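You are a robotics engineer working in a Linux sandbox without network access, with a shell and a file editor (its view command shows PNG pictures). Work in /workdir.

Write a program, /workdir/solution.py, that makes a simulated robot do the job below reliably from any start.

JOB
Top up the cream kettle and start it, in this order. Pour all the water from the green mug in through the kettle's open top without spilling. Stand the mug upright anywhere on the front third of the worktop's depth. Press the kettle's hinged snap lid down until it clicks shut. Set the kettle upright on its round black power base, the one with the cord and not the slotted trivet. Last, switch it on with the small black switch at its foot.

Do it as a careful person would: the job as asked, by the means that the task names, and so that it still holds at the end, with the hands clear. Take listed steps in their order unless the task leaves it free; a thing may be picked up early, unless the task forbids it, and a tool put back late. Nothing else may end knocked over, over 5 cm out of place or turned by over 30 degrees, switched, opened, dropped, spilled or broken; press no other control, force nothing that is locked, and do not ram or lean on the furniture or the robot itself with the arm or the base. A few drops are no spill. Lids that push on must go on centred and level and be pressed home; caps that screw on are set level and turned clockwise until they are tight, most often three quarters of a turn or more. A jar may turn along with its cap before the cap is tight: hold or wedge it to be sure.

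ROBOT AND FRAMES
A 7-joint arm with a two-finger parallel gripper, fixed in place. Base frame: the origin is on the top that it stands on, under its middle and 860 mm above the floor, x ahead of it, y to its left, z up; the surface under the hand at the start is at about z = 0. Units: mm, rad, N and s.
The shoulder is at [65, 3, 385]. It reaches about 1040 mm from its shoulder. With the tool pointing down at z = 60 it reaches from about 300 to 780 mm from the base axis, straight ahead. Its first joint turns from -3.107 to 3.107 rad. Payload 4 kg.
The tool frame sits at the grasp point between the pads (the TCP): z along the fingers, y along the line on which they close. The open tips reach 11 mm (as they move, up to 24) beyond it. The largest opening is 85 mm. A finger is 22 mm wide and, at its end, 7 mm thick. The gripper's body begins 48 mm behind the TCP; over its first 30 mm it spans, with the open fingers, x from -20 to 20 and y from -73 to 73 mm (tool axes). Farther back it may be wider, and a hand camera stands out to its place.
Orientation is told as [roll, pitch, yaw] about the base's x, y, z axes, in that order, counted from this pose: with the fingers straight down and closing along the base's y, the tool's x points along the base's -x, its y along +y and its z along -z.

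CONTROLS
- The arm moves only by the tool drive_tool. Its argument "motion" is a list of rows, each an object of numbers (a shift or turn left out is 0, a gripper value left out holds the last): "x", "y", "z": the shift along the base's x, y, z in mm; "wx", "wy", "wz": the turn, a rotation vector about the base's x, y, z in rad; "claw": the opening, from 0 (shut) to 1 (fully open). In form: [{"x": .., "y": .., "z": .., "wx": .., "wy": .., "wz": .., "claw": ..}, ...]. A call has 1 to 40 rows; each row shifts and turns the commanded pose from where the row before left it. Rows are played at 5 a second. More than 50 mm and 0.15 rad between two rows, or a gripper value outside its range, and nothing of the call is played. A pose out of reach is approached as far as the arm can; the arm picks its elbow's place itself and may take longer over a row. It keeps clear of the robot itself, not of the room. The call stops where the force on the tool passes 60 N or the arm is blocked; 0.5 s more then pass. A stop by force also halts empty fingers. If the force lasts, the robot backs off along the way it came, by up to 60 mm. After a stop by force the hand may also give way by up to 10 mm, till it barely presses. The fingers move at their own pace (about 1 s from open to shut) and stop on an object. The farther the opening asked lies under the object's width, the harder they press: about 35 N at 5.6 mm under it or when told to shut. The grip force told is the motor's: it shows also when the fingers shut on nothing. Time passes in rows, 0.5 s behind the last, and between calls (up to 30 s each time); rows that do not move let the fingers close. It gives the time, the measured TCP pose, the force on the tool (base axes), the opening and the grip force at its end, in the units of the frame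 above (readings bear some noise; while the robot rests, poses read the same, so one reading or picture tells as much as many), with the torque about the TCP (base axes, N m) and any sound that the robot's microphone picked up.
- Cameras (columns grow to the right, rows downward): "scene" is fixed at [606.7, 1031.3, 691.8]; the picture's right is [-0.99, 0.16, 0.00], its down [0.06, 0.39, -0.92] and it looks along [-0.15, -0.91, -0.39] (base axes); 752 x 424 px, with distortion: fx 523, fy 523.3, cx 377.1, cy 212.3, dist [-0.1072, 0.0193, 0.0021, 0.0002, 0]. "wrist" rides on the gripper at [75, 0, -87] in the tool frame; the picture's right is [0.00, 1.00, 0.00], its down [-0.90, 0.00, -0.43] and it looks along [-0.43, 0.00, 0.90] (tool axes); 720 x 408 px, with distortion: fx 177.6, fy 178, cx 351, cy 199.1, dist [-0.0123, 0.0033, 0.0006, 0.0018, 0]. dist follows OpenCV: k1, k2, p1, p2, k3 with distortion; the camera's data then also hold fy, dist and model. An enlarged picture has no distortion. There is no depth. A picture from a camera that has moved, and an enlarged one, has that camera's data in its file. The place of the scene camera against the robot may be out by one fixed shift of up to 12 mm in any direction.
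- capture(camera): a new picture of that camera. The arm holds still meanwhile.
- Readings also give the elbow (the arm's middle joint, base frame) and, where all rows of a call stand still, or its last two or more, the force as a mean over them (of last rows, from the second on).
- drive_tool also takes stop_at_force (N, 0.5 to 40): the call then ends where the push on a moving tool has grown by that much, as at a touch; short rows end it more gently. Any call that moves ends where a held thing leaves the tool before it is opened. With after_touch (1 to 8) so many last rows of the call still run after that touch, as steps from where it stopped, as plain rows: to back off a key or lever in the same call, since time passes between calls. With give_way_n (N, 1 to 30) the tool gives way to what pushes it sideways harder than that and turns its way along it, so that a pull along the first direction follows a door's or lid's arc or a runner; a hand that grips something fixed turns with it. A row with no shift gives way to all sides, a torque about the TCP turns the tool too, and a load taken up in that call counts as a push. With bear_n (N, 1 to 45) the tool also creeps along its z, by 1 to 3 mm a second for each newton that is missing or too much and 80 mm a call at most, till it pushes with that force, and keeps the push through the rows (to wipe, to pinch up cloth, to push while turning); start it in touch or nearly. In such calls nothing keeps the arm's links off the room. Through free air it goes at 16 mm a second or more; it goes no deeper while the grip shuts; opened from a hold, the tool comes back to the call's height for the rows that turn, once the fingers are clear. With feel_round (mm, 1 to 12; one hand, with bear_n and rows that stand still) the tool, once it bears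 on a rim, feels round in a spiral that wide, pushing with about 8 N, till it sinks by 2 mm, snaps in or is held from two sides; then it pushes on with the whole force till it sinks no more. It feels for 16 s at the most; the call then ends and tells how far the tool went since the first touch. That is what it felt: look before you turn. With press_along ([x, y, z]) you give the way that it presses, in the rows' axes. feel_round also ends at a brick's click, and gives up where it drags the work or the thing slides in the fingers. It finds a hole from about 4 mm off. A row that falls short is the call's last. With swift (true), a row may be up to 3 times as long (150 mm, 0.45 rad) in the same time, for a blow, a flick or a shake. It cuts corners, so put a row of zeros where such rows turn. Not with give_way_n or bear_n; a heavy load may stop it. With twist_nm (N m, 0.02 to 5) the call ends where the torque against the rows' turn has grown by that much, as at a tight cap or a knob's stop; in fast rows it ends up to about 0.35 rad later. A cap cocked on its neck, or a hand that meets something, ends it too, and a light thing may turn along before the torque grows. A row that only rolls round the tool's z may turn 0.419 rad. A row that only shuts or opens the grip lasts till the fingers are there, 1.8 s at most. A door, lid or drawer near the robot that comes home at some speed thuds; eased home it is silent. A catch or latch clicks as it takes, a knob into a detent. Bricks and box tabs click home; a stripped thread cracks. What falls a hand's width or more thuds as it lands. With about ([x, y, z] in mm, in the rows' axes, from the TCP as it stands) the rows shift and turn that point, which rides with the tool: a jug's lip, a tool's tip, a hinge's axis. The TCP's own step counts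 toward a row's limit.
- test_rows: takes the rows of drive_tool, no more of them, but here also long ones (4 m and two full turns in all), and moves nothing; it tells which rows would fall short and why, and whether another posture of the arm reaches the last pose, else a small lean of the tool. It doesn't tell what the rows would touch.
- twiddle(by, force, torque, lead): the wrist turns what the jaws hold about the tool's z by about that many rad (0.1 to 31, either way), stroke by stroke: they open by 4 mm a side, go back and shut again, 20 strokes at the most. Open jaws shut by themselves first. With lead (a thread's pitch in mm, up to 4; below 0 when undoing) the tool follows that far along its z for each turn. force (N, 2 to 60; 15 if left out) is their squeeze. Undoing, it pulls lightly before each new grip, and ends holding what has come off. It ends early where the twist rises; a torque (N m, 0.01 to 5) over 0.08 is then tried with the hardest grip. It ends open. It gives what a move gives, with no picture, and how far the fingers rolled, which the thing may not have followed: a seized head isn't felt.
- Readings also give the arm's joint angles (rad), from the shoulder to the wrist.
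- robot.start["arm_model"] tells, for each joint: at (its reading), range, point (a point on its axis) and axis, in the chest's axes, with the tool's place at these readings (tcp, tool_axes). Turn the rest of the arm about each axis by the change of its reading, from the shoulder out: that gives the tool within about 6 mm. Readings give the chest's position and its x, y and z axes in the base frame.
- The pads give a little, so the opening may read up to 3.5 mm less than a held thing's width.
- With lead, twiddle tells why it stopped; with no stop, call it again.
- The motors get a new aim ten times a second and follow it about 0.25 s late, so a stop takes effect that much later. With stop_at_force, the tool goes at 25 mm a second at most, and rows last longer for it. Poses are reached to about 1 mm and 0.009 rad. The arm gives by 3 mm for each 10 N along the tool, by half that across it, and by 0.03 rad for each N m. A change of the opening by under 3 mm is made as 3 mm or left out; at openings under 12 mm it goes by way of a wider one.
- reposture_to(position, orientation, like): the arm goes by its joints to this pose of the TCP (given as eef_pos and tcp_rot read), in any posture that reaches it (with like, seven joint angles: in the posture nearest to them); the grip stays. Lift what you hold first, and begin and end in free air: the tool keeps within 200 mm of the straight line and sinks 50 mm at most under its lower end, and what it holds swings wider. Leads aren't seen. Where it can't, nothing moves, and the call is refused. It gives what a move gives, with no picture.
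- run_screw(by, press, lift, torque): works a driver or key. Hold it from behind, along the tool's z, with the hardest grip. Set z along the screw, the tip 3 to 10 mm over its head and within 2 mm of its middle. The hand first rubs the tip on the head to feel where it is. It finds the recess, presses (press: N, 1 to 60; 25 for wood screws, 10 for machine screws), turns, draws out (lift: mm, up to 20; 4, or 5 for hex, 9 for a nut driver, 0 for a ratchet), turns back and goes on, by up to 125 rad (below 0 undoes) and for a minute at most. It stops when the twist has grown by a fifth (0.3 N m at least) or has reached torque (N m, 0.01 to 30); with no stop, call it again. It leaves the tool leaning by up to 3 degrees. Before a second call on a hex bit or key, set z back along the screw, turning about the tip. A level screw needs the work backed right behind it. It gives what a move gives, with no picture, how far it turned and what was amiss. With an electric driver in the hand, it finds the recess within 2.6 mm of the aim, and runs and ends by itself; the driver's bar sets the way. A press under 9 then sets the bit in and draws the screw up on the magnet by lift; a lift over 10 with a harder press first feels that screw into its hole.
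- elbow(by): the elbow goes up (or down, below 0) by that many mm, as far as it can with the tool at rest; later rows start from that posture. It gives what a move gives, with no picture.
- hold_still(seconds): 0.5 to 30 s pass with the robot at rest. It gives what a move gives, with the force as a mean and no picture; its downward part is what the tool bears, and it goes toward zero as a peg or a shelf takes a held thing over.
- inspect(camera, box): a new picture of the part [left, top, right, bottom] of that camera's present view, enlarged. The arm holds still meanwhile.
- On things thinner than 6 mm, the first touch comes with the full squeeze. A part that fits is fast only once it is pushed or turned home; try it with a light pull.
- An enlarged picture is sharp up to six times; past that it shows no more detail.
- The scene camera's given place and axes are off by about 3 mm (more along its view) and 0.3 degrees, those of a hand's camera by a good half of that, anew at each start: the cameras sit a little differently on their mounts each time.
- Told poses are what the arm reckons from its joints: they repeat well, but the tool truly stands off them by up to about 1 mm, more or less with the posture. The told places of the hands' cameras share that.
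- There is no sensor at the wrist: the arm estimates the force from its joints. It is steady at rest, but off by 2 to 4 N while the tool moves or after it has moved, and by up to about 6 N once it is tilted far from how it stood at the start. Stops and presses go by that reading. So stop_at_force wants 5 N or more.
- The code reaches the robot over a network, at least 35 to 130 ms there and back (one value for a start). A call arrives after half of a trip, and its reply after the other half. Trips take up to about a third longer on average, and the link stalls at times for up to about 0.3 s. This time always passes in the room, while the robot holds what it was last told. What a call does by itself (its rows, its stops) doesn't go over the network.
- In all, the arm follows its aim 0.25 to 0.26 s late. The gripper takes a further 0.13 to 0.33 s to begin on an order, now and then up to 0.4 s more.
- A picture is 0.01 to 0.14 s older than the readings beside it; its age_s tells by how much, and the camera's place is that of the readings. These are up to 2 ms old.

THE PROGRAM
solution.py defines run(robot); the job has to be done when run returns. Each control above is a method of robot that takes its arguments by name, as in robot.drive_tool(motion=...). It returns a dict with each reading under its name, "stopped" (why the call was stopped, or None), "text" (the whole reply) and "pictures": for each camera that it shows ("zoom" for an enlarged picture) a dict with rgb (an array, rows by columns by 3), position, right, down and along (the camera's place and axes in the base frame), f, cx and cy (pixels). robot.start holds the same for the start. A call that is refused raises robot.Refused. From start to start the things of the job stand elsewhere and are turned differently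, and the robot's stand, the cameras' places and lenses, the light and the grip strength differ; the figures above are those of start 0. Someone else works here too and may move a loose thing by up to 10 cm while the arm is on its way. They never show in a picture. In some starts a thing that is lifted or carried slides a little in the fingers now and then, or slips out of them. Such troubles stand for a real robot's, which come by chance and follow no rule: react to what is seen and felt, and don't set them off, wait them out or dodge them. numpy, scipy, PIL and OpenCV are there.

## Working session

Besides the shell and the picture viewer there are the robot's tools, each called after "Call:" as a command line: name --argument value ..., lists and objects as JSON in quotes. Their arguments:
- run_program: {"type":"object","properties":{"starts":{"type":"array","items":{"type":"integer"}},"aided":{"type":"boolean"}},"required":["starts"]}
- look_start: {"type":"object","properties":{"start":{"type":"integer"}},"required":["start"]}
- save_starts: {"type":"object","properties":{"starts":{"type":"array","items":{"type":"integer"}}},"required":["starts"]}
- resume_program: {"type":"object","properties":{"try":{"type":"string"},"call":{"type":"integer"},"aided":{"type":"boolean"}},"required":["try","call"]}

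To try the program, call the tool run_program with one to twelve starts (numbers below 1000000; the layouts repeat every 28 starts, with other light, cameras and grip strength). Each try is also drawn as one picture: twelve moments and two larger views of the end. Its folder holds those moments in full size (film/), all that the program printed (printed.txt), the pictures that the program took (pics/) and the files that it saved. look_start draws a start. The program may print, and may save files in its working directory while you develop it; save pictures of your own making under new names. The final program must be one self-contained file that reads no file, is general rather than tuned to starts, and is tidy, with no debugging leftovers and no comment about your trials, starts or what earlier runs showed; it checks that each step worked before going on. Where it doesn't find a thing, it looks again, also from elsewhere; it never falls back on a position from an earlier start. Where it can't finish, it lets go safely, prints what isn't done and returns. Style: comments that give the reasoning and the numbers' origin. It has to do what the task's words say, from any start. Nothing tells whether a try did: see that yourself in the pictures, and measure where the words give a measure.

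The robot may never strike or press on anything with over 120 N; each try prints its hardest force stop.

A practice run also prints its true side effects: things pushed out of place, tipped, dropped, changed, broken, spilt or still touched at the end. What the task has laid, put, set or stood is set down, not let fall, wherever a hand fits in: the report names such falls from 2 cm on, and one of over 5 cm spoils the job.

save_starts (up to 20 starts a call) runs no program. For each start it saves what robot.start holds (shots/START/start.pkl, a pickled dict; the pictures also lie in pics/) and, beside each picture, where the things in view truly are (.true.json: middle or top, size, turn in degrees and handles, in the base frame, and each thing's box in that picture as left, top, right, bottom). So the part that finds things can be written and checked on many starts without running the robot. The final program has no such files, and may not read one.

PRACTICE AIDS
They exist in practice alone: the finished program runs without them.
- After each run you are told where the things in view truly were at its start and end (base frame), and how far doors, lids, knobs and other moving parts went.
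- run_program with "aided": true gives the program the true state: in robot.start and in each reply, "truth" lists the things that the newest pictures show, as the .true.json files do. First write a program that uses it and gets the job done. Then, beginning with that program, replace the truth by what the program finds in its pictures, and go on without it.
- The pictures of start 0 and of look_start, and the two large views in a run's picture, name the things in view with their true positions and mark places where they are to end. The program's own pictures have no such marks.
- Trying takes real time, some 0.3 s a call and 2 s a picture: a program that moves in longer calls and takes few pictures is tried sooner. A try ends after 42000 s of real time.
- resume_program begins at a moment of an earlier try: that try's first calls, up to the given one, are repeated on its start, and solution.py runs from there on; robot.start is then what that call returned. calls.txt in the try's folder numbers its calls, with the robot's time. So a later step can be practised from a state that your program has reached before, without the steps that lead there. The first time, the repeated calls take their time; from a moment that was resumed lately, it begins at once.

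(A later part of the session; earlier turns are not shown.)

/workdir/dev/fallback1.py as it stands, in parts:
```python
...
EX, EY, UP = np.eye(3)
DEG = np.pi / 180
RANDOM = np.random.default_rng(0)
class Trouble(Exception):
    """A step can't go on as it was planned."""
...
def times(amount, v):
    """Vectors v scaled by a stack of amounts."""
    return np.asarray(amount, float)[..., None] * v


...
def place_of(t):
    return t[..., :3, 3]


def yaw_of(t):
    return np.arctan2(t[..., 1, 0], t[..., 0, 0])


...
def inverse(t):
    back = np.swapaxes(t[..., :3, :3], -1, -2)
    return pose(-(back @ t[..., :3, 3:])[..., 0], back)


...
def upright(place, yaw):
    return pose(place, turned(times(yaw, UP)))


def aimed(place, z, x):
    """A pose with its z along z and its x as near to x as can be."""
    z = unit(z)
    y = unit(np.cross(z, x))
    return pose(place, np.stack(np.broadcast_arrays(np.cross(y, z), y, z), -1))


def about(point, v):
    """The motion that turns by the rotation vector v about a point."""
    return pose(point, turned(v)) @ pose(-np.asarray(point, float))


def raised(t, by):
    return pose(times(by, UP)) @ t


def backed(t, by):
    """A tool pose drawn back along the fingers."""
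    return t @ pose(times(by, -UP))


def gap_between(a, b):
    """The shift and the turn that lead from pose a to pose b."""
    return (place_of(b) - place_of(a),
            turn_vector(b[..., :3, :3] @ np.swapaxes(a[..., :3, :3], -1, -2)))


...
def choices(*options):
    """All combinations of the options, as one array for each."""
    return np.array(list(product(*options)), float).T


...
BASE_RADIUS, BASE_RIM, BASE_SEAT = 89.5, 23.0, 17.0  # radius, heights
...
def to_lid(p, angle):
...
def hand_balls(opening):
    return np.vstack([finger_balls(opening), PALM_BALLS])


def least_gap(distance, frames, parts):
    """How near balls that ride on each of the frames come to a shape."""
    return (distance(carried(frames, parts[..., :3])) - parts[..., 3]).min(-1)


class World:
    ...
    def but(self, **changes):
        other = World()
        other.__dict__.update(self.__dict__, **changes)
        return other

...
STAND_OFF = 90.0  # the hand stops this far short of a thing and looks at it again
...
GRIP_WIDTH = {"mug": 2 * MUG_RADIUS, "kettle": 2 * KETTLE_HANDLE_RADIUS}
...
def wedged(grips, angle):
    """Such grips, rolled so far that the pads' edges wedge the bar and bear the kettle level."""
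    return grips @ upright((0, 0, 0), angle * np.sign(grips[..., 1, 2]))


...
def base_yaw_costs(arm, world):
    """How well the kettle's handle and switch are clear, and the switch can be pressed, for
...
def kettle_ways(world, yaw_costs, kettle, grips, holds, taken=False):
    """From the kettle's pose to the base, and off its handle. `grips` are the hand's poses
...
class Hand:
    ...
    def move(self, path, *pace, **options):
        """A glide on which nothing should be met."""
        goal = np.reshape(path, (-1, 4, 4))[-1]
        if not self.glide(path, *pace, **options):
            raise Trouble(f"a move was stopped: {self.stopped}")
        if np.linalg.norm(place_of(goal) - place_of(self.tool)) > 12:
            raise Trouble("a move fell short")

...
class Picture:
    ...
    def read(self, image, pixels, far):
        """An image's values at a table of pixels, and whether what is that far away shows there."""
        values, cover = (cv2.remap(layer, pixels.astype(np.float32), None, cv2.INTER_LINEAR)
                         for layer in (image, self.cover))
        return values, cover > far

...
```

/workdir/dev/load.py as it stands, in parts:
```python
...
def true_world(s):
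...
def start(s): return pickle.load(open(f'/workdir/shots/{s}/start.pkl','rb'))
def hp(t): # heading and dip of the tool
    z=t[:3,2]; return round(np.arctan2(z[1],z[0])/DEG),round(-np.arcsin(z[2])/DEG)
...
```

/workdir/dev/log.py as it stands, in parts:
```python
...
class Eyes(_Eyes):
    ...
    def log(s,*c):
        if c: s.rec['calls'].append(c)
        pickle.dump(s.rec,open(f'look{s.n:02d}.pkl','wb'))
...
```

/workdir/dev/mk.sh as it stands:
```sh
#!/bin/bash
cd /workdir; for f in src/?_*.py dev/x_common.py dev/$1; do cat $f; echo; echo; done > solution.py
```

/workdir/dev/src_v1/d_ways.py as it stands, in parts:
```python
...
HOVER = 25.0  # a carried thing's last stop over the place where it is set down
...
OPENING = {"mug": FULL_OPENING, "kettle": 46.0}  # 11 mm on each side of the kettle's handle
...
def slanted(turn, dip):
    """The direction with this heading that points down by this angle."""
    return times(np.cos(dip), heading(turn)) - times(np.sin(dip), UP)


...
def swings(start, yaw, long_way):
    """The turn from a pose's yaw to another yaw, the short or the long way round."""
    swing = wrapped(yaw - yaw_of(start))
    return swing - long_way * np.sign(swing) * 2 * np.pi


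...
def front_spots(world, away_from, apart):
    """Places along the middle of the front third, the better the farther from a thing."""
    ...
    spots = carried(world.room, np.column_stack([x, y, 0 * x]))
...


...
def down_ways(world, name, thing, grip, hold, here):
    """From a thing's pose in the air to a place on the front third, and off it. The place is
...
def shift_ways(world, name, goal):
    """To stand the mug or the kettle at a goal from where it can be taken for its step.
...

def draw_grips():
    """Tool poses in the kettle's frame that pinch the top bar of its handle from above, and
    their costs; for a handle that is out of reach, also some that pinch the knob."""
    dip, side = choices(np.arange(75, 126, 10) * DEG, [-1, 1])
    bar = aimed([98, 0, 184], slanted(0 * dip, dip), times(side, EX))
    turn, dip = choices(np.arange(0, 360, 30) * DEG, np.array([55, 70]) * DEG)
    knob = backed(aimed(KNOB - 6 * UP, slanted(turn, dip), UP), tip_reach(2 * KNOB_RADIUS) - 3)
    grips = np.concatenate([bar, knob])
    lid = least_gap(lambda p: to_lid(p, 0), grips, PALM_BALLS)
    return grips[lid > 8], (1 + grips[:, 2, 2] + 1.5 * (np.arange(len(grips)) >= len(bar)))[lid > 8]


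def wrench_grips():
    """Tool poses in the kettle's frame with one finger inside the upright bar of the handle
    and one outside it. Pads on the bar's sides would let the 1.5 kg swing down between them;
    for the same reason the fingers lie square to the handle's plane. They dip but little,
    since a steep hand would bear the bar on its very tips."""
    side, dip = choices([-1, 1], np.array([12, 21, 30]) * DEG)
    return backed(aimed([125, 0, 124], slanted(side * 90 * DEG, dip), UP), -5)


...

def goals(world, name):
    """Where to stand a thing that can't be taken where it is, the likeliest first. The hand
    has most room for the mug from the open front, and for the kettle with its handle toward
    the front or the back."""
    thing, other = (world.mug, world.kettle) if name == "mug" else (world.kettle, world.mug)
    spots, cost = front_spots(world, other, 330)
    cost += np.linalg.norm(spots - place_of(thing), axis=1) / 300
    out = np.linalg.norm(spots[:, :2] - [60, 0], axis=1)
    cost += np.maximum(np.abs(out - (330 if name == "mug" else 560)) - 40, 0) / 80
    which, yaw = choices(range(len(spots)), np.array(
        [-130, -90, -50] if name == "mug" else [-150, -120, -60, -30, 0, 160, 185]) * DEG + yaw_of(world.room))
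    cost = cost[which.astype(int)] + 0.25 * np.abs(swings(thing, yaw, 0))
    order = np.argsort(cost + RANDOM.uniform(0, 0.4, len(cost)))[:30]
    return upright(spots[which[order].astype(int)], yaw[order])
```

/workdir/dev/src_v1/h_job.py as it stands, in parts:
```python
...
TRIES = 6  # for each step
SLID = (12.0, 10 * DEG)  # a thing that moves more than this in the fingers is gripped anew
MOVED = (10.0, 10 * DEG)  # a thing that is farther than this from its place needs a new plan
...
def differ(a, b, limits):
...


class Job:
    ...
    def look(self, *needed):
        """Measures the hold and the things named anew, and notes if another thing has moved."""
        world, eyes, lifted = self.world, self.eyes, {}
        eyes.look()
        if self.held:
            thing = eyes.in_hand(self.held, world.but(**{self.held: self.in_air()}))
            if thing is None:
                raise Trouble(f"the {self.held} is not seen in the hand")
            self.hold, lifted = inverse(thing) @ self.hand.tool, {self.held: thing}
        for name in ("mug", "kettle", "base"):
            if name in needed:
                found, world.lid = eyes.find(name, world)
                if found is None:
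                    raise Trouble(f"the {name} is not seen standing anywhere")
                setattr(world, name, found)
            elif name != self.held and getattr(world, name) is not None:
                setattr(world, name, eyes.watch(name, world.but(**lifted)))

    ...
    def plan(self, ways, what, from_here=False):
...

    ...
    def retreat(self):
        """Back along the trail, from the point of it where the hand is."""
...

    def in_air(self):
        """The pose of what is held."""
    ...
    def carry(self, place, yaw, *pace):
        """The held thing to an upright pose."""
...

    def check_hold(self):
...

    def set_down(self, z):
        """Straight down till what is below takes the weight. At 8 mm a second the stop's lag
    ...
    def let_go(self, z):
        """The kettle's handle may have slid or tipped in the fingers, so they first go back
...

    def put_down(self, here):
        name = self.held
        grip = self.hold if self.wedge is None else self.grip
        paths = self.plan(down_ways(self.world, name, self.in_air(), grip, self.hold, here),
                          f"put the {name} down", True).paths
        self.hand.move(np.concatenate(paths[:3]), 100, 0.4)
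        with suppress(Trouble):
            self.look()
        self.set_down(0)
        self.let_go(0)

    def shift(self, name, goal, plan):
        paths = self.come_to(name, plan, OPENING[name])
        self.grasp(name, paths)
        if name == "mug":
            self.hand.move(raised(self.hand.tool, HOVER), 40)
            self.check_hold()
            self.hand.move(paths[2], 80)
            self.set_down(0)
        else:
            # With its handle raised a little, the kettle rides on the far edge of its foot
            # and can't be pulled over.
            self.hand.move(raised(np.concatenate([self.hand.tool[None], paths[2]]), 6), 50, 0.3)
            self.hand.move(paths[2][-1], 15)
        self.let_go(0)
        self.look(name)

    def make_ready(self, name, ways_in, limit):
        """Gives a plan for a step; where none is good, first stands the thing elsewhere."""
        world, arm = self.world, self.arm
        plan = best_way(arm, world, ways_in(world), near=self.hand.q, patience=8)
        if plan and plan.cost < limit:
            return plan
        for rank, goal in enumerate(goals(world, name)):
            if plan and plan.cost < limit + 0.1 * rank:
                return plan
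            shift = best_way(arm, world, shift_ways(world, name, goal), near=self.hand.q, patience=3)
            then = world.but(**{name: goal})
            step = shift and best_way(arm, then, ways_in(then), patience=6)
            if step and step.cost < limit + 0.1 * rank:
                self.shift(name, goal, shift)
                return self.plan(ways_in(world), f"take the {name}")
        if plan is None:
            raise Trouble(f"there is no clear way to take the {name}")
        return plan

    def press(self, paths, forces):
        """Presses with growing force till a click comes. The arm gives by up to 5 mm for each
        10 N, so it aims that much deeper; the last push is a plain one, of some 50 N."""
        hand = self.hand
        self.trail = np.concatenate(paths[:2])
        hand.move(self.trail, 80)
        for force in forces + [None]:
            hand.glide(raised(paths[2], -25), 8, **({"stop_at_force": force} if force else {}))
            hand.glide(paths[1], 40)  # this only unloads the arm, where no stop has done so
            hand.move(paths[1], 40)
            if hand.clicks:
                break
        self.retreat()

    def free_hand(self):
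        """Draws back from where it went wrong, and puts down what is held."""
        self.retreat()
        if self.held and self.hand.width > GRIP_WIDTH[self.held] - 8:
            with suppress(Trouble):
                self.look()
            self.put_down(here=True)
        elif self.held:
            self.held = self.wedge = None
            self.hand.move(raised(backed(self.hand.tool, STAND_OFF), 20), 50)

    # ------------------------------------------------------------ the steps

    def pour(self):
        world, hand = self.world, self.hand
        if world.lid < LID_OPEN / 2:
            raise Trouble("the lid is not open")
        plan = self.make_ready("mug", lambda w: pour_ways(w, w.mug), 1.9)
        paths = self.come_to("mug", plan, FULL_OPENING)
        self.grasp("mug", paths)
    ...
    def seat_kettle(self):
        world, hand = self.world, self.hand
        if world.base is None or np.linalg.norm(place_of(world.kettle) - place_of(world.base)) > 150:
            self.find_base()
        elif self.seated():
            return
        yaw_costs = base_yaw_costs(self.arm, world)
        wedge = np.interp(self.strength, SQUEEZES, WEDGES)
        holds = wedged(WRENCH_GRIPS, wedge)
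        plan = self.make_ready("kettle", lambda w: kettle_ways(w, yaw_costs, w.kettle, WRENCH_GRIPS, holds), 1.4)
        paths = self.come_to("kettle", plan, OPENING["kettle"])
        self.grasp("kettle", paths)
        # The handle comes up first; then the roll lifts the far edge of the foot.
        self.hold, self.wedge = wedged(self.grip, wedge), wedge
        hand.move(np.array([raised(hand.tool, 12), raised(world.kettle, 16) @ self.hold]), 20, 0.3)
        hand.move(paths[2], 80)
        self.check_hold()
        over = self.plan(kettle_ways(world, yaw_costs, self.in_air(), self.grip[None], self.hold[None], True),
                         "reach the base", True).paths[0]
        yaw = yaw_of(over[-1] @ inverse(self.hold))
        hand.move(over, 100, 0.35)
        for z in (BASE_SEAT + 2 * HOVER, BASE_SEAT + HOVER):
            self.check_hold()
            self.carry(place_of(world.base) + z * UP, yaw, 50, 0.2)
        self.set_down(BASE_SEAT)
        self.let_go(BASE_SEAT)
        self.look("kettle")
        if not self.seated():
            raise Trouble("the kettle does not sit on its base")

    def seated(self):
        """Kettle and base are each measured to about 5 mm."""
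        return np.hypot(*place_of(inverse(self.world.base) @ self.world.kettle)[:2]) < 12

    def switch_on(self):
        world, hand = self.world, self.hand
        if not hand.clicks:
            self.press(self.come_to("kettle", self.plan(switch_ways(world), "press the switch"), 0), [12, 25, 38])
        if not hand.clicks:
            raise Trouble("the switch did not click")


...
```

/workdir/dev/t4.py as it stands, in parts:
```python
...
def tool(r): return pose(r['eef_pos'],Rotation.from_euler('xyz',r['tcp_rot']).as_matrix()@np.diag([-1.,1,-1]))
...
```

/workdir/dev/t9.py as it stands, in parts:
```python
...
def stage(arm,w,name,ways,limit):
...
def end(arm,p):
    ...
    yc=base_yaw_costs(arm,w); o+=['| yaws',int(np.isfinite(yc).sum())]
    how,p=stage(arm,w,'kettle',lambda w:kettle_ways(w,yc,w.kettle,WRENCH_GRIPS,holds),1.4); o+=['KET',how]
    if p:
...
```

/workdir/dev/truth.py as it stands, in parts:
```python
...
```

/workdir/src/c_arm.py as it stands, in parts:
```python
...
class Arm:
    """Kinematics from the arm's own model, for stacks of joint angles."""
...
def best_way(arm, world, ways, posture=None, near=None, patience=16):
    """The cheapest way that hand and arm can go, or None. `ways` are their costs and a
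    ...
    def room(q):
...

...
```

```bash
cd /workdir; python3 - <<'EOF'
p='src/d_ways.py'; s=open(p).read()
old=s[s.index('def draw_grips('):s.index('def wrench_grips(')]
new='''def draw_grips():
    """Tool poses in the kettle's frame that pinch the top bar of its handle from above, and
    their costs. Those that lean over the lid or aside reach a handle by the wall. The knob is
    no hold, since a pull on it undoes the lid's catch."""
    dip, lean, side = choices(np.arange(55, 126, 10) * DEG, np.array([0, -18, 18, -36, 36]) * DEG, [-1, 1])
    grips = about([0, 0, 180], times(lean, EX)) @ aimed([98, 0, 184], slanted(0 * dip, dip), times(side, EX))
    lid = least_gap(lambda p: to_lid(p, 0), grips, hand_balls(OPENING["kettle"]))
    return grips[lid > 5], (1 + grips[:, 2, 2] + np.abs(lean))[lid > 5]


'''
s=s.replace(old,new); open(p,'w').write(s)
EOF
export OMP_NUM_THREADS=1 OPENBLAS_NUM_THREADS=1
cat > dev/t18.py <<'EOF'
exec(open('/workdir/dev/load.py').read())
print(len(DRAW_GRIPS)); print(sorted(set((hp(g),) for g in DRAW_GRIPS)))
EOF
python3 dev/t18.py
(ONLY=k python3 dev/t9.py 0 0 1 2 3 4 5 6 7 8 9 10 11 12 13 > /tmp/a.txt &  ONLY=k python3 dev/t9.py 0 14 15 16 17 18 19 20 21 22 23 24 25 26 27 > /tmp/b.txt; wait); cat /tmp/a.txt /tmp/b.txt
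```

```text
62
[((-156, 51),), ((-146, 60),), ((-140, 42),), ((-131, 67),), ((-128, 47),), ((-115, 51),), ((-106, 71),), ((-98, 54),), ((-82, 54),), ((-74, 71),), ((-65, 51),), ((-52, 47),), ((-49, 67),), ((-34, 60),), ((0, 65),), ((0, 75),), ((0, 85),), ((34, 60),), ((49, 67),), ((52, 47),), ((65, 51),), ((74, 71),), ((82, 54),), ((98, 54),), ((106, 71),), ((115, 51),), ((128, 47),), ((131, 67),), ((140, 42),), ((146, 60),), ((156, 51),), ((180, 55),), ((180, 65),), ((180, 75),), ((180, 85),)]
0 | yaws 32 KET shift#0 33mm 5deg c0.0 st 33.9 1.35 (90, 21) yaw -155 | sw 0.63 1s
1 | yaws 36 KET shift#0 132mm 77deg c0.3 st 33.0 1.17 (90, 30) yaw 170 | sw 0.44 1s
2 | yaws 14 KET shift#0 8mm 29deg c0.1 st 32.0 1.26 (90, 30) yaw -155 | sw 0.83 1s
3 | yaws 37 KET - st 31.3 0.56 (90, 21) yaw 170 | sw 0.44 1s
4 | yaws 35 KET shift#12 73mm -35deg c0.1 st 33.6 1.35 (90, 30) yaw -160 | sw 0.64 3s
5 | yaws 36 KET shift#1 96mm 77deg c0.3 st 32.1 1.33 (90, 30) yaw -180 | sw 0.56 1s
6 | yaws 22 KET shift#6 81mm -14deg c0.1 st 35.6 1.75 (90, 12) yaw -165 | sw 0.56 4s
7 | yaws 35 KET shift#4 46mm 94deg c0.3 st 35.1 1.59 (90, 21) yaw -165 | sw 0.64 2s
8 | yaws 32 KET shift#1 148mm 23deg c0.1 st 33.5 0.66 (90, 21) yaw -155 | sw 0.63 2s
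9 | yaws 32 KET shift#2 45mm -45deg c0.2 st 33.5 1.33 (90, 21) yaw -155 | sw 0.63 1s
10 | yaws 35 KET - st 33.1 1.07 (90, 30) yaw -155 | sw 0.61 1s
11 | yaws 35 KET shift#1 69mm -39deg c0.1 st 31.0 0.70 (90, 21) yaw -155 | sw 0.63 1s
12 | yaws 36 KET - st 32.4 1.14 (90, 30) yaw -180 | sw 0.56 1s
13 | yaws 19 KET shift#5 115mm -24deg c0.2 st 32.1 1.23 (90, 30) yaw 175 | sw 0.65 1s
14 | yaws 35 KET - st 32.1 0.93 (90, 21) yaw -155 | sw 0.63 1s
15 | yaws 32 KET shift#14 31mm -23deg c0.1 st 34.2 1.95 (90, 30) yaw -175 | sw 0.64 3s
16 | yaws 36 KET shift#8 56mm -23deg c0.1 st 33.5 1.24 (90, 30) yaw -180 | sw 0.56 2s
17 | yaws 32 KET - st 33.8 1.07 (90, 21) yaw -165 | sw 0.64 1s
18 | yaws 32 KET shift#16 55mm -94deg c0.3 st 35.5 2.04 (90, 21) yaw -170 | sw 0.46 4s
19 | yaws 32 KET shift#1 13mm 44deg c0.2 st 34.0 0.82 (90, 21) yaw -150 | sw 0.59 2s
20 | yaws 37 KET - st 32.5 0.94 (90, 30) yaw -155 | sw 0.63 1s
21 | yaws 37 KET - st 30.9 0.40 (90, 21) yaw -180 | sw 0.53 1s
22 | yaws 37 KET shift#2 93mm 81deg c0.3 st 30.3 0.79 (90, 21) yaw -150 | sw 0.59 1s
23 | yaws 35 KET shift#4 58mm -76deg c0.3 st 31.0 0.51 (90, 21) yaw -170 | sw 0.64 1s
24 | yaws 35 KET shift#12 57mm -47deg c0.2 st 33.0 1.12 (90, 30) yaw -165 | sw 0.64 2s
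25 | yaws 32 KET shift#0 13mm 70deg c0.2 st 33.7 1.15 (90, 21) yaw -155 | sw 0.63 1s
26 | yaws 32 KET shift#13 116mm -21deg c0.8 st 34.6 2.21 (90, 30) yaw -175 | sw 0.64 3s
27 | yaws 35 KET shift#5 72mm -52deg c0.2 st 30.5 0.95 (90, 21) yaw -165 | sw 0.64 2s
```

```bash
cd /workdir; export OMP_NUM_THREADS=1 OPENBLAS_NUM_THREADS=1
(for j in 1 3 5; do ONLY=k python3 dev/t9.py $j $(seq 0 27); done > /tmp/a.txt & for j in 2 4 6; do ONLY=k python3 dev/t9.py $j $(seq 0 27); done > /tmp/b.txt; wait); cat /tmp/a.txt /tmp/b.txt | awk '{c=$0; n++} /NONE|NOSHIFT|None/{print} END{print n}'; cat /tmp/a.txt /tmp/b.txt | grep -o 'st [0-9.]* [0-9.]*' | awk '{print $3}' | sort -n | awk '{a[NR]=$1} END{print a[int(NR*.1)],a[int(NR*.5)],a[int(NR*.9)],a[NR]}'; cat /tmp/a.txt /tmp/b.txt | grep -E '^(26|13) '
```

```text
168
0.46 1.08 1.71 2.68
13 | yaws 19 KET shift#1 99mm -3deg c0.0 st 32.9 1.32 (90, 30) yaw 175 | sw 0.65 1s
26 | yaws 32 KET shift#20 76mm -61deg c0.3 st 34.3 1.63 (90, 30) yaw -170 | sw 0.64 3s
13 | yaws 19 KET shift#3 195mm -21deg c0.5 st 31.9 1.38 (90, 30) yaw -180 | sw 0.64 1s
26 | yaws 32 KET shift#4 42mm -44deg c0.2 st 34.5 1.60 (90, 30) yaw -180 | sw 0.56 1s
13 | yaws 19 KET shift#9 70mm -33deg c0.1 st 32.1 1.26 (90, 30) yaw 175 | sw 0.65 2s
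26 | yaws 32 KET shift#14 37mm -40deg c0.2 st 35.6 2.61 (90, 21) yaw -140 | sw 0.39 2s
13 | yaws 19 KET shift#11 158mm -13deg c0.5 st 32.1 1.23 (90, 30) yaw 175 | sw 0.65 1s
26 | yaws 32 KET shift#7 48mm -39deg c0.1 st 35.1 1.84 (90, 30) yaw -165 | sw 0.64 2s
13 | yaws 19 KET shift#11 179mm 11deg c0.4 st 35.3 1.88 (90, 21) yaw -160 | sw 0.48 1s
26 | yaws 32 KET shift#5 94mm -33deg c0.2 st 34.8 1.86 (90, 30) yaw -170 | sw 0.64 1s
13 | yaws 19 KET shift#6 67mm -15deg c0.1 st 35.4 1.89 (90, 21) yaw -155 | sw 0.33 1s
26 | yaws 32 KET shift#14 56mm -70deg c0.3 st 34.5 1.59 (90, 30) yaw -180 | sw 0.56 2s
```

```bash
cd /workdir; export OMP_NUM_THREADS=1 OPENBLAS_NUM_THREADS=1
cat > dev/t19.py <<'EOF'
exec(open('/workdir/dev/load.py').read())
WED=float(__import__('os').environ.get('WED',15))*DEG; holds=wedged(WRENCH_GRIPS,WED)
for s in map(int,sys.argv[1:]):
    arm=Arm(start(s)); w=true_world(s); w.lid=0
    w.mug=w.room@upright([-660+0*s,-90,0],-1.5) if s not in (3,20,21,22) else w.room@upright([-540,-90,0],-1.5)
    yc=base_yaw_costs(arm,w); yaws=range(-180,180,20)
    print('L',s,'     ',' '.join('%4d'%y for y in yaws))
    for x in (-130,-190,-250,-310,-370,-430):
        o=[]
        for y in yaws:
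            k=w.room@upright([x,-125,0],y*DEG); w2=w.but(kettle=k)
            p=best_way(arm,w2,kettle_ways(w2,yc,k,WRENCH_GRIPS,holds),patience=6); o.append('%4.1f'%p.cost if p else '   -')
        print(x,'%4d'%np.hypot(*(place_of(k)[:2]-[60,0])),' '.join(o),flush=True)
EOF
(python3 dev/t19.py 0 18 7 > /tmp/a.txt & python3 dev/t19.py 6 1 21 > /tmp/b.txt; wait); cat /tmp/a.txt /tmp/b.txt
```

```text
L 0       -180 -160 -140 -120 -100  -80  -60  -40  -20    0   20   40   60   80  100  120  140  160
-130  707  0.8  0.7  0.8  1.3    -    -  2.4    -    -    -    -    -    -    -    -    -    -    -
-190  647  0.7  0.6  0.8    -    -    -  1.9    -    -    -    -    -    -    -    -    -    -    -
-250  587  0.7  0.8  1.2    -    -    -  2.0    -    -    -    -    -    -    -    -    -    -  2.1
-310  528  0.8  0.9    -    -    -    -    -    -    -    -    -    -    -    -    -    -    -  1.2
-370  468  0.9  1.4    -    -    -    -    -    -    -    -    -    -    -    -    -    -    -  1.0
-430  408  1.1    -    -    -    -    -    -    -    -    -    -    -    -    -    -    -  2.4  0.9
L 18       -180 -160 -140 -120 -100  -80  -60  -40  -20    0   20   40   60   80  100  120  140  160
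-130  707  1.5  1.5  1.5  1.9    -    -    -    -    -    -    -    -    -    -    -    -    -    -
-190  647  1.6  1.7  1.5    -    -    -    -    -    -    -    -    -    -    -    -    -    -    -
-250  587  1.9  1.6  2.1    -    -    -    -    -    -    -    -    -    -    -    -    -    -    -
-310  528  2.9  2.0    -    -    -    -    -    -    -    -    -    -    -    -    -    -    -  2.2
-370  468  1.9    -    -    -    -    -    -    -    -    -    -    -    -    -    -    -    -  2.2
-430  408  2.5    -    -    -    -    -    -    -    -    -    -    -    -    -    -    -    -  2.4
L 7       -180 -160 -140 -120 -100  -80  -60  -40  -20    0   20   40   60   80  100  120  140  160
-130  675  1.0  1.4  1.5  1.5    -    -  1.9    -    -    -    -    -    -    -    -  1.6  1.6    -
-190  615  1.3  1.6  1.8    -    -    -  1.3    -    -    -    -    -    -    -  2.5    -  1.6    -
-250  555    -  2.0  3.2    -    -    -  1.3    -    -    -    -    -    -    -    -    -  1.8  1.9
-310  495  2.0  2.3    -    -    -    -    -    -    -  2.9    -    -    -    -    -    -    -  2.6
-370  435    -    -    -    -    -    -    -    -    -  2.2    -    -    -    -    -    -    -    -
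-430  375    -    -    -    -    -    -    -    -    -  2.2    -    -    -    -    -    -    -    -
L 6       -180 -160 -140 -120 -100  -80  -60  -40  -20    0   20   40   60   80  100  120  140  160
-130  707  1.6  1.6  1.6    -    -    -    -    -    -    -    -    -    -    -    -    -    -    -
-190  647  1.6  1.5  1.6    -    -    -    -    -    -    -    -    -    -    -    -    -    -    -
-250  587  1.6  1.6  2.0    -    -    -    -    -    -    -    -    -    -    -    -    -    -    -
-310  528  2.0  2.0    -    -    -    -    -    -    -    -    -    -    -    -    -    -    -    -
-370  468  2.2    -    -    -    -    -    -    -    -    -    -    -    -    -    -    -    -  2.5
-430  408    -    -    -    -    -    -    -    -    -    -    -    -    -    -    -    -    -  2.5
L 1       -180 -160 -140 -120 -100  -80  -60  -40  -20    0   20   40   60   80  100  120  140  160
-130  657  0.5  0.5  0.4  1.4    -    -  2.0    -    -    -    -    -    -    -    -  1.9  2.0    -
-190  597  0.5  0.5  0.8    -    -    -  1.4    -    -    -    -    -    -    -    -  1.9  1.7  1.4
-250  537  0.5  0.6    -    -    -    -  1.3    -    -    -    -    -    -    -    -    -  1.8  0.9
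-310  478  0.5  1.1    -    -    -    -    -    -    -  2.8    -    -    -    -    -    -    -  0.8
-370  418  0.6    -    -    -    -    -    -    -    -  2.4    -    -    -    -    -    -  1.4  0.5
-430  358  0.9    -    -    -    -    -    -    -    -  2.7    -    -    -    -    -    -  1.2  0.5
L 21       -180 -160 -140 -120 -100  -80  -60  -40  -20    0   20   40   60   80  100  120  140  160
-130  628  0.4  0.4  0.7    -    -    -  1.5    -    -    -    -    -    -    -  2.0  1.8  2.1  1.5
-190  568  0.4  0.6    -    -    -    -  1.2    -    -    -    -    -    -    -    -    -  1.8  0.8
-250  509  0.5  0.9    -    -    -    -  1.3    -    -    -    -    -    -    -    -    -  1.9  0.6
-310  449  0.7    -    -    -    -    -    -    -    -    -    -    -    -    -    -    -  1.3  0.6
-370  390    -    -    -    -    -    -    -    -    -    -    -    -    -    -    -    -  1.0    -
-430  331    -    -    -    -    -    -    -    -    -    -    -    -    -    -    -    -    -    -
```

```bash
cd /workdir; grep -c "lock \*\* 2" src/c_arm.py; grep -c "undoes the lid" src/d_ways.py; python3 - <<'EOF'
p='src/d_ways.py'; s=open(p).read()
old=s[s.index('def goals('):]
new='''def goals(world, name):
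    """Where to stand a thing that can't be taken where it is, the likeliest first. The hand
    has most room for the mug from the open front, and for the kettle with its handle toward
    the arm; a handle that is by the wall may have to be turned to the back first."""
    other, best_out, yaws = ((world.kettle, 330, [-130, -90, -50]) if name == "mug"
                             else (world.mug, 600, [-150, -168, 175, -60]))
    thing, (spots, cost) = getattr(world, name), front_spots(world, other, 330)
    cost += np.linalg.norm(spots - place_of(thing), axis=1) / 300
    cost += np.maximum(np.abs(np.linalg.norm(spots[:, :2] - [60, 0], axis=1) - best_out) - 40, 0) / 80
    which, yaw = choices(range(len(spots)), np.array(yaws) * DEG + yaw_of(world.room))
    cost = cost[which.astype(int)] + 0.15 * np.abs(swings(thing, yaw, 0))
    order = np.argsort(cost + RANDOM.uniform(0, 0.4, len(cost)))[:40]
    return upright(spots[which[order].astype(int)], yaw[order])
'''
s=s.replace(old,new); open(p,'w').write(s)

p='src/h_job.py'; s=open(p).read()
old=s[s.index('    def make_ready('):s.index('    def press(')]
new='''    def make_ready(self, name, ways_in, limit):
        """Gives a plan for a step. Where none costs less than the limit, first stands the thing
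        where one is better; the limit eases with each place weighed and each shift made."""
        world, arm = self.world, self.arm
        for limit in (limit, limit + 0.7, np.inf):
            best, better = best_way(arm, world, ways_in(world), near=self.hand.q, patience=8), None
            for rank, goal in enumerate(goals(world, name)):
                if best and best.cost < limit + 0.08 * rank:
                    break
                shift = best_way(arm, world, shift_ways(world, name, goal), near=self.hand.q, patience=3)
                then = world.but(**{name: goal})
                step = shift and best_way(arm, then, ways_in(then), patience=6)
                if step and not (best and best.cost < step.cost + 0.3):
                    best, better = step, (goal, shift)
            if better:
                self.shift(name, *better)
            elif best:
                return best
        raise Trouble(f"there is no clear way to take the {name}")

'''
s=s.replace(old,new)

old=s[s.index('    def put_down('):s.index('    def shift(')]
new='''    def put_down(self, here):
        """On the front third. What has to be lifted first may settle anew in the fingers, so
        the rest of the way is planned again after that."""
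        name = self.held
        for _ in range(2):
            grip = self.hold if self.wedge is None else self.grip
            lift, *paths = self.plan(down_ways(self.world, name, self.in_air(), grip, self.hold, here),
                                     f"put the {name} down", True).paths
            rise = lift[-1, 2, 3] - self.hand.tool[2, 3]
            self.hand.move(lift, 60, 0.4)
            if rise < HOVER:
                break
            self.look()
        self.hand.move(np.concatenate(paths[:2]), 100, 0.4)
        with suppress(Trouble):
            self.look()
        self.set_down(0)
        self.let_go(0)

'''
s=s.replace(old,new)

old=s[s.index("        self.check_hold()\n        over = self.plan(kettle_ways"):s.index("        self.set_down(BASE_SEAT)")]
new='''        # The kettle settles in the fingers as it travels, so over the base it is planned anew.
        for _ in range(2):
            self.check_hold()
            ways = kettle_ways(world, yaw_costs, self.in_air(), self.grip[None], self.hold[None], True)
            over, down = self.plan(ways, "reach the base", True).paths[:2]
            hand.move(over, 100, 0.35)
        yaw = yaw_of(down[-1] @ inverse(self.hold))
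        for z in (BASE_SEAT + 2 * HOVER, BASE_SEAT + HOVER):
            self.carry(place_of(world.base) + z * UP, yaw, 50, 0.2)
            self.check_hold()
'''
new='''        # The kettle settles in the fingers as it travels, so over the base it is planned anew.
        for _ in range(2):
            self.check_hold()
            ways = kettle_ways(world, yaw_costs, self.in_air(), self.grip[None], self.hold[None], True)
            over, down = self.plan(ways, "reach the base", True).paths[:2]
            hand.move(over, 100, 0.35)
        hand.move(down, 50, 0.2)
        self.check_hold()
        self.carry(place_of(world.base) + (BASE_SEAT + HOVER) * UP, yaw_of(self.in_air()), 50, 0.2)
'''
s=s.replace(old,new)
s=s.replace("WRENCH_GRIPS, holds), 1.4)","WRENCH_GRIPS, holds), 1.1)")

# dead band for the mug
old='''            self.hold, lifted = inverse(thing) @ self.hand.tool, {self.held: thing}
'''
new='''            hold, lifted = inverse(thing) @ self.hand.tool, {self.held: thing}
            if self.held == "kettle" or differ(hold, self.hold, BLUR):
                self.hold = hold
'''
assert old in s; s=s.replace(old,new)
s=s.replace('''SLID = (12.0''','''BLUR = (5.0, 4 * DEG)  # the mug's pose in the hand is measured no better than this
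SLID = (12.0''')
open(p,'w').write(s)
EOF
sed -n '/^def stage/,/^def end/p' dev/t9.py
```

```text
1
1
def stage(arm,w,name,ways,limit):
    p=best_way(arm,w,ways(w),patience=8)
    if p and p.cost<limit: return '-',p
    for k,g in enumerate(goals(w,name)):
        sh=best_way(arm,w,shift_ways(w,name,g),patience=3)
        if not sh: continue
        w2=w.but(**{name:g}); p2=best_way(arm,w2,ways(w2),patience=6)
        if p2 and p2.cost<limit+k*.1:
            d=gap_between(getattr(w,name),g); setattr(w,name,g); return 'shift#%d %.0fmm %.0fdeg c%.1f'%(k,np.linalg.norm(d[0]),d[1][2]/DEG,sh.cost),p2
    return 'NOSHIFT',p
def end(arm,p):
```

```bash
cd /workdir; python3 - <<'EOF'
p='src/h_job.py'; s=open(p).read()
old=s[s.index('    def free_hand('):s.index('    # ------------------------------------------------------------ the steps')]
new='''    def free_hand(self):
        """Draws back from where it went wrong, and puts down what is held."""
        self.retreat()
        if self.held and self.hand.width < GRIP_WIDTH[self.held] - 8:
            self.held = self.wedge = None
            self.hand.move(raised(backed(self.hand.tool, STAND_OFF), 20), 50)
        if self.held:
            with suppress(Trouble):
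                self.look()
            if self.held == "kettle" and self.over_base(self.in_air()):
                self.set_down(BASE_SEAT)
                self.let_go(BASE_SEAT)
            else:
                self.put_down(here=True)

'''
s=s.replace(old,new)
old=s[s.index('    def seated('):s.index('    def switch_on(')]
new='''    def over_base(self, kettle):
        """Kettle and base are each measured to about 5 mm."""
        base = self.world.base
        return base is not None and np.hypot(*place_of(inverse(base) @ kettle)[:2]) < 12

'''
s=s.replace(old,new).replace("self.seated()","self.over_base(world.kettle)")
open(p,'w').write(s)
p='dev/t9.py'; s=open(p).read()
old=s[s.index('def stage('):s.index('def end(')]
new='''def stage(arm,w,name,ways,limit):
    class J:
        world=w; log=[]
        class hand: q=np.array([2.082, -0.436, 1.248, 1.442, 0.428, 1.824, 2.388])
        def shift(s,name,g,sh):
            d=gap_between(getattr(w,name),g); setattr(w,name,g); s.log.append('shift %.0fmm %.0fdeg c%.1f'%(np.linalg.norm(d[0]),d[1][2]/DEG,sh.cost))
    j=J(); j.arm=arm
    try: p=Job.make_ready(j,name,ways,limit)
    except Trouble: p=None
    return ' + '.join(j.log) or '-',p
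'''
s=s.replace(old,new).replace("holds),1.4)","holds),1.1)"); open(p,'w').write(s)
EOF
export OMP_NUM_THREADS=1 OPENBLAS_NUM_THREADS=1
(python3 dev/t9.py 0 $(seq 0 13) > /tmp/a.txt &  python3 dev/t9.py 0 $(seq 14 27) > /tmp/b.txt; wait); cat /tmp/a.txt /tmp/b.txt
```

```text
0 MUG shift 36mm 92deg c0.7 1.94 (-150, 52) x100 down 0.25 23s | lid 0.01 0.01 | yaws 32 KET shift 9mm 20deg c0.2 st 33.2 1.00 (90, 21) yaw -170 | sw 0.64 1s
1 MUG - 2.05 (-150, 52) x115 down 1.45 15s | lid 0.01 0.01 | yaws 36 KET shift 132mm 127deg c0.6 st 31.8 0.90 (90, 21) yaw -150 | sw 0.59 1s
2 MUG - 1.83 (150, 52) x100 down 0.23 7s | lid 0.01 0.01 | yaws 14 KET shift 8mm 44deg c0.3 st 31.7 0.69 (90, 21) yaw -155 | sw 0.83 1s
3 MUG - 2.01 (-10, 22) x100 down 0.06 17s | lid 0.05 0.10 | yaws 37 KET - st 30.5 0.74 (90, 21) yaw 170 | sw 0.44 1s
4 MUG shift 69mm 51deg c1.0 1.83 (40, 14) x35 down 0.82 30s | lid 0.01 0.01 | yaws 35 KET shift 132mm -65deg c0.4 st 32.5 1.22 (90, 30) yaw 170 | sw 0.44 2s
5 MUG shift 33mm 66deg c0.6 2.07 (40, 14) x115 down 0.75 31s | lid 0.01 0.01 | yaws 36 KET shift 69mm 109deg c0.5 st 30.9 0.68 (90, 21) yaw -170 | sw 0.64 1s
6 MUG shift 45mm 42deg c0.4 1.82 (10, 22) x65 down 0.04 17s | lid 0.01 0.01 | yaws 22 KET - st 35.4 1.68 (90, 12) yaw -160 | sw 0.59 4s
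7 MUG shift 52mm 61deg c0.7 2.57 (-30, 22) x115 down 1.23 38s | lid 0.01 0.01 | yaws 35 KET shift 16mm 84deg c0.4 st 34.1 1.63 (90, 21) yaw -175 | sw 0.55 2s
8 MUG shift 6mm 61deg c0.5 1.79 (10, 22) x100 down 0.15 15s | lid 0.19 0.14 | yaws 32 KET shift 119mm 13deg c0.2 st 33.8 0.94 (90, 21) yaw -155 | sw 0.63 1s
9 MUG - 0.88 (50, 22) x35 down 0.73 3s | lid 0.01 0.01 | yaws 32 KET shift 68mm -45deg c0.3 st 33.7 1.18 (90, 21) yaw -155 | sw 0.63 1s
10 MUG shift 40mm 130deg c1.1 + shift 46mm 0deg c0.2 2.11 (-170, 52) x100 down 0.82 124s | lid 0.01 0.01 | yaws 35 KET shift 48mm -35deg c0.2 st 31.9 1.24 (90, 30) yaw -165 | sw 0.64 1s
11 MUG - 0.87 (-30, 14) x35 down 0.25 2s | lid 0.01 0.01 | yaws 35 KET shift 88mm -39deg c0.2 st 30.9 0.80 (90, 21) yaw -170 | sw 0.64 1s
12 MUG shift 82mm 13deg c0.4 1.38 (-20, 22) x100 down 0.08 12s | lid 0.01 0.01 | yaws 36 KET shift 24mm 28deg c0.2 st 31.6 0.59 (90, 21) yaw -155 | sw 0.63 2s
13 MUG shift 26mm 85deg c0.6 1.73 (40, 22) x100 down 0.17 21s | lid 0.39 0.10 | yaws 19 KET shift 92mm -132deg c1.4 st 31.7 0.88 (90, 21) yaw -160 | sw 0.48 1s
14 MUG - 1.76 (150, 52) x100 down 0.06 5s | lid 0.10 0.10 | yaws 35 KET shift 94mm 1deg c0.1 st 30.6 0.69 (90, 21) yaw -175 | sw 0.55 2s
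15 MUG shift 68mm -29deg c0.3 1.76 (20, 14) x35 down 0.74 13s | lid 0.10 0.01 | yaws 32 KET shift 28mm -161deg c1.0 st 33.8 1.00 (90, 21) yaw -165 | sw 0.64 1s
16 MUG - 1.32 (-50, 14) x100 down 0.74 5s | lid 0.01 0.01 | yaws 36 KET shift 116mm -53deg c0.3 st 33.0 1.27 (90, 30) yaw 170 | sw 0.44 2s
17 MUG - 1.89 (150, 52) x100 down 0.08 5s | lid 0.10 0.10 | yaws 32 KET shift 108mm -7deg c0.2 st 33.9 1.11 (90, 21) yaw -160 | sw 0.64 1s
18 MUG - 1.75 (-170, 52) x100 down 0.28 7s | lid 0.10 0.01 | yaws 32 KET shift 54mm -129deg c0.6 + shift 30mm 0deg c0.1 st 35.8 1.75 (90, 21) yaw -165 | sw 0.46 4s
19 MUG - 1.23 (-40, 14) x100 down 0.09 3s | lid 0.01 0.01 | yaws 32 KET shift 13mm 34deg c0.3 st 33.6 0.85 (90, 21) yaw -155 | sw 0.63 1s
20 MUG - 1.06 (50, 14) x35 down 0.71 4s | lid 0.01 0.01 | yaws 37 KET shift 87mm -105deg c0.6 st 29.0 1.07 (90, 21) yaw -155 | sw 0.63 2s
21 MUG - 1.27 (-50, 14) x100 down 0.68 5s | lid 0.01 0.01 | yaws 37 KET - st 31.2 0.59 (90, 21) yaw -180 | sw 0.55 1s
22 MUG - 1.83 (-50, 14) x115 down 0.85 5s | lid 0.01 0.01 | yaws 37 KET shift 91mm 96deg c0.5 st 29.8 0.62 (90, 21) yaw -155 | sw 0.63 1s
23 MUG shift 43mm -33deg c0.3 0.55 (-50, 14) x35 down 0.26 4s | lid 0.01 0.01 | yaws 35 KET shift 32mm 39deg c0.2 st 32.4 1.27 (90, 30) yaw 170 | sw 0.44 1s
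24 MUG shift 54mm -25deg c0.5 1.73 (40, 14) x35 down 0.72 11s | lid 0.01 0.01 | yaws 35 KET shift 84mm -47deg c0.4 st 31.6 1.28 (90, 30) yaw -175 | sw 0.55 1s
25 MUG - 1.29 (-40, 22) x115 down 0.27 4s | lid 0.01 0.01 | yaws 32 KET shift 21mm 102deg c0.5 st 33.6 0.96 (90, 21) yaw -165 | sw 0.64 1s
26 MUG - 1.57 (150, 52) x5 down 0.10 5s | lid 0.79 0.09 | yaws 32 KET shift 86mm -51deg c1.1 st 35.0 2.10 (90, 30) yaw -170 | sw 0.64 2s
27 MUG shift 53mm -71deg c0.7 0.55 (-50, 14) x35 down 0.44 10s | lid 0.01 0.01 | yaws 35 KET shift 107mm -52deg c0.3 st 30.8 0.74 (90, 21) yaw -155 | sw 0.63 1s
```

```bash
cd /workdir; dev/mk.sh log.py; python3 -c "import ast;ast.parse(open('solution.py').read())"
```

```text
(no output)
```

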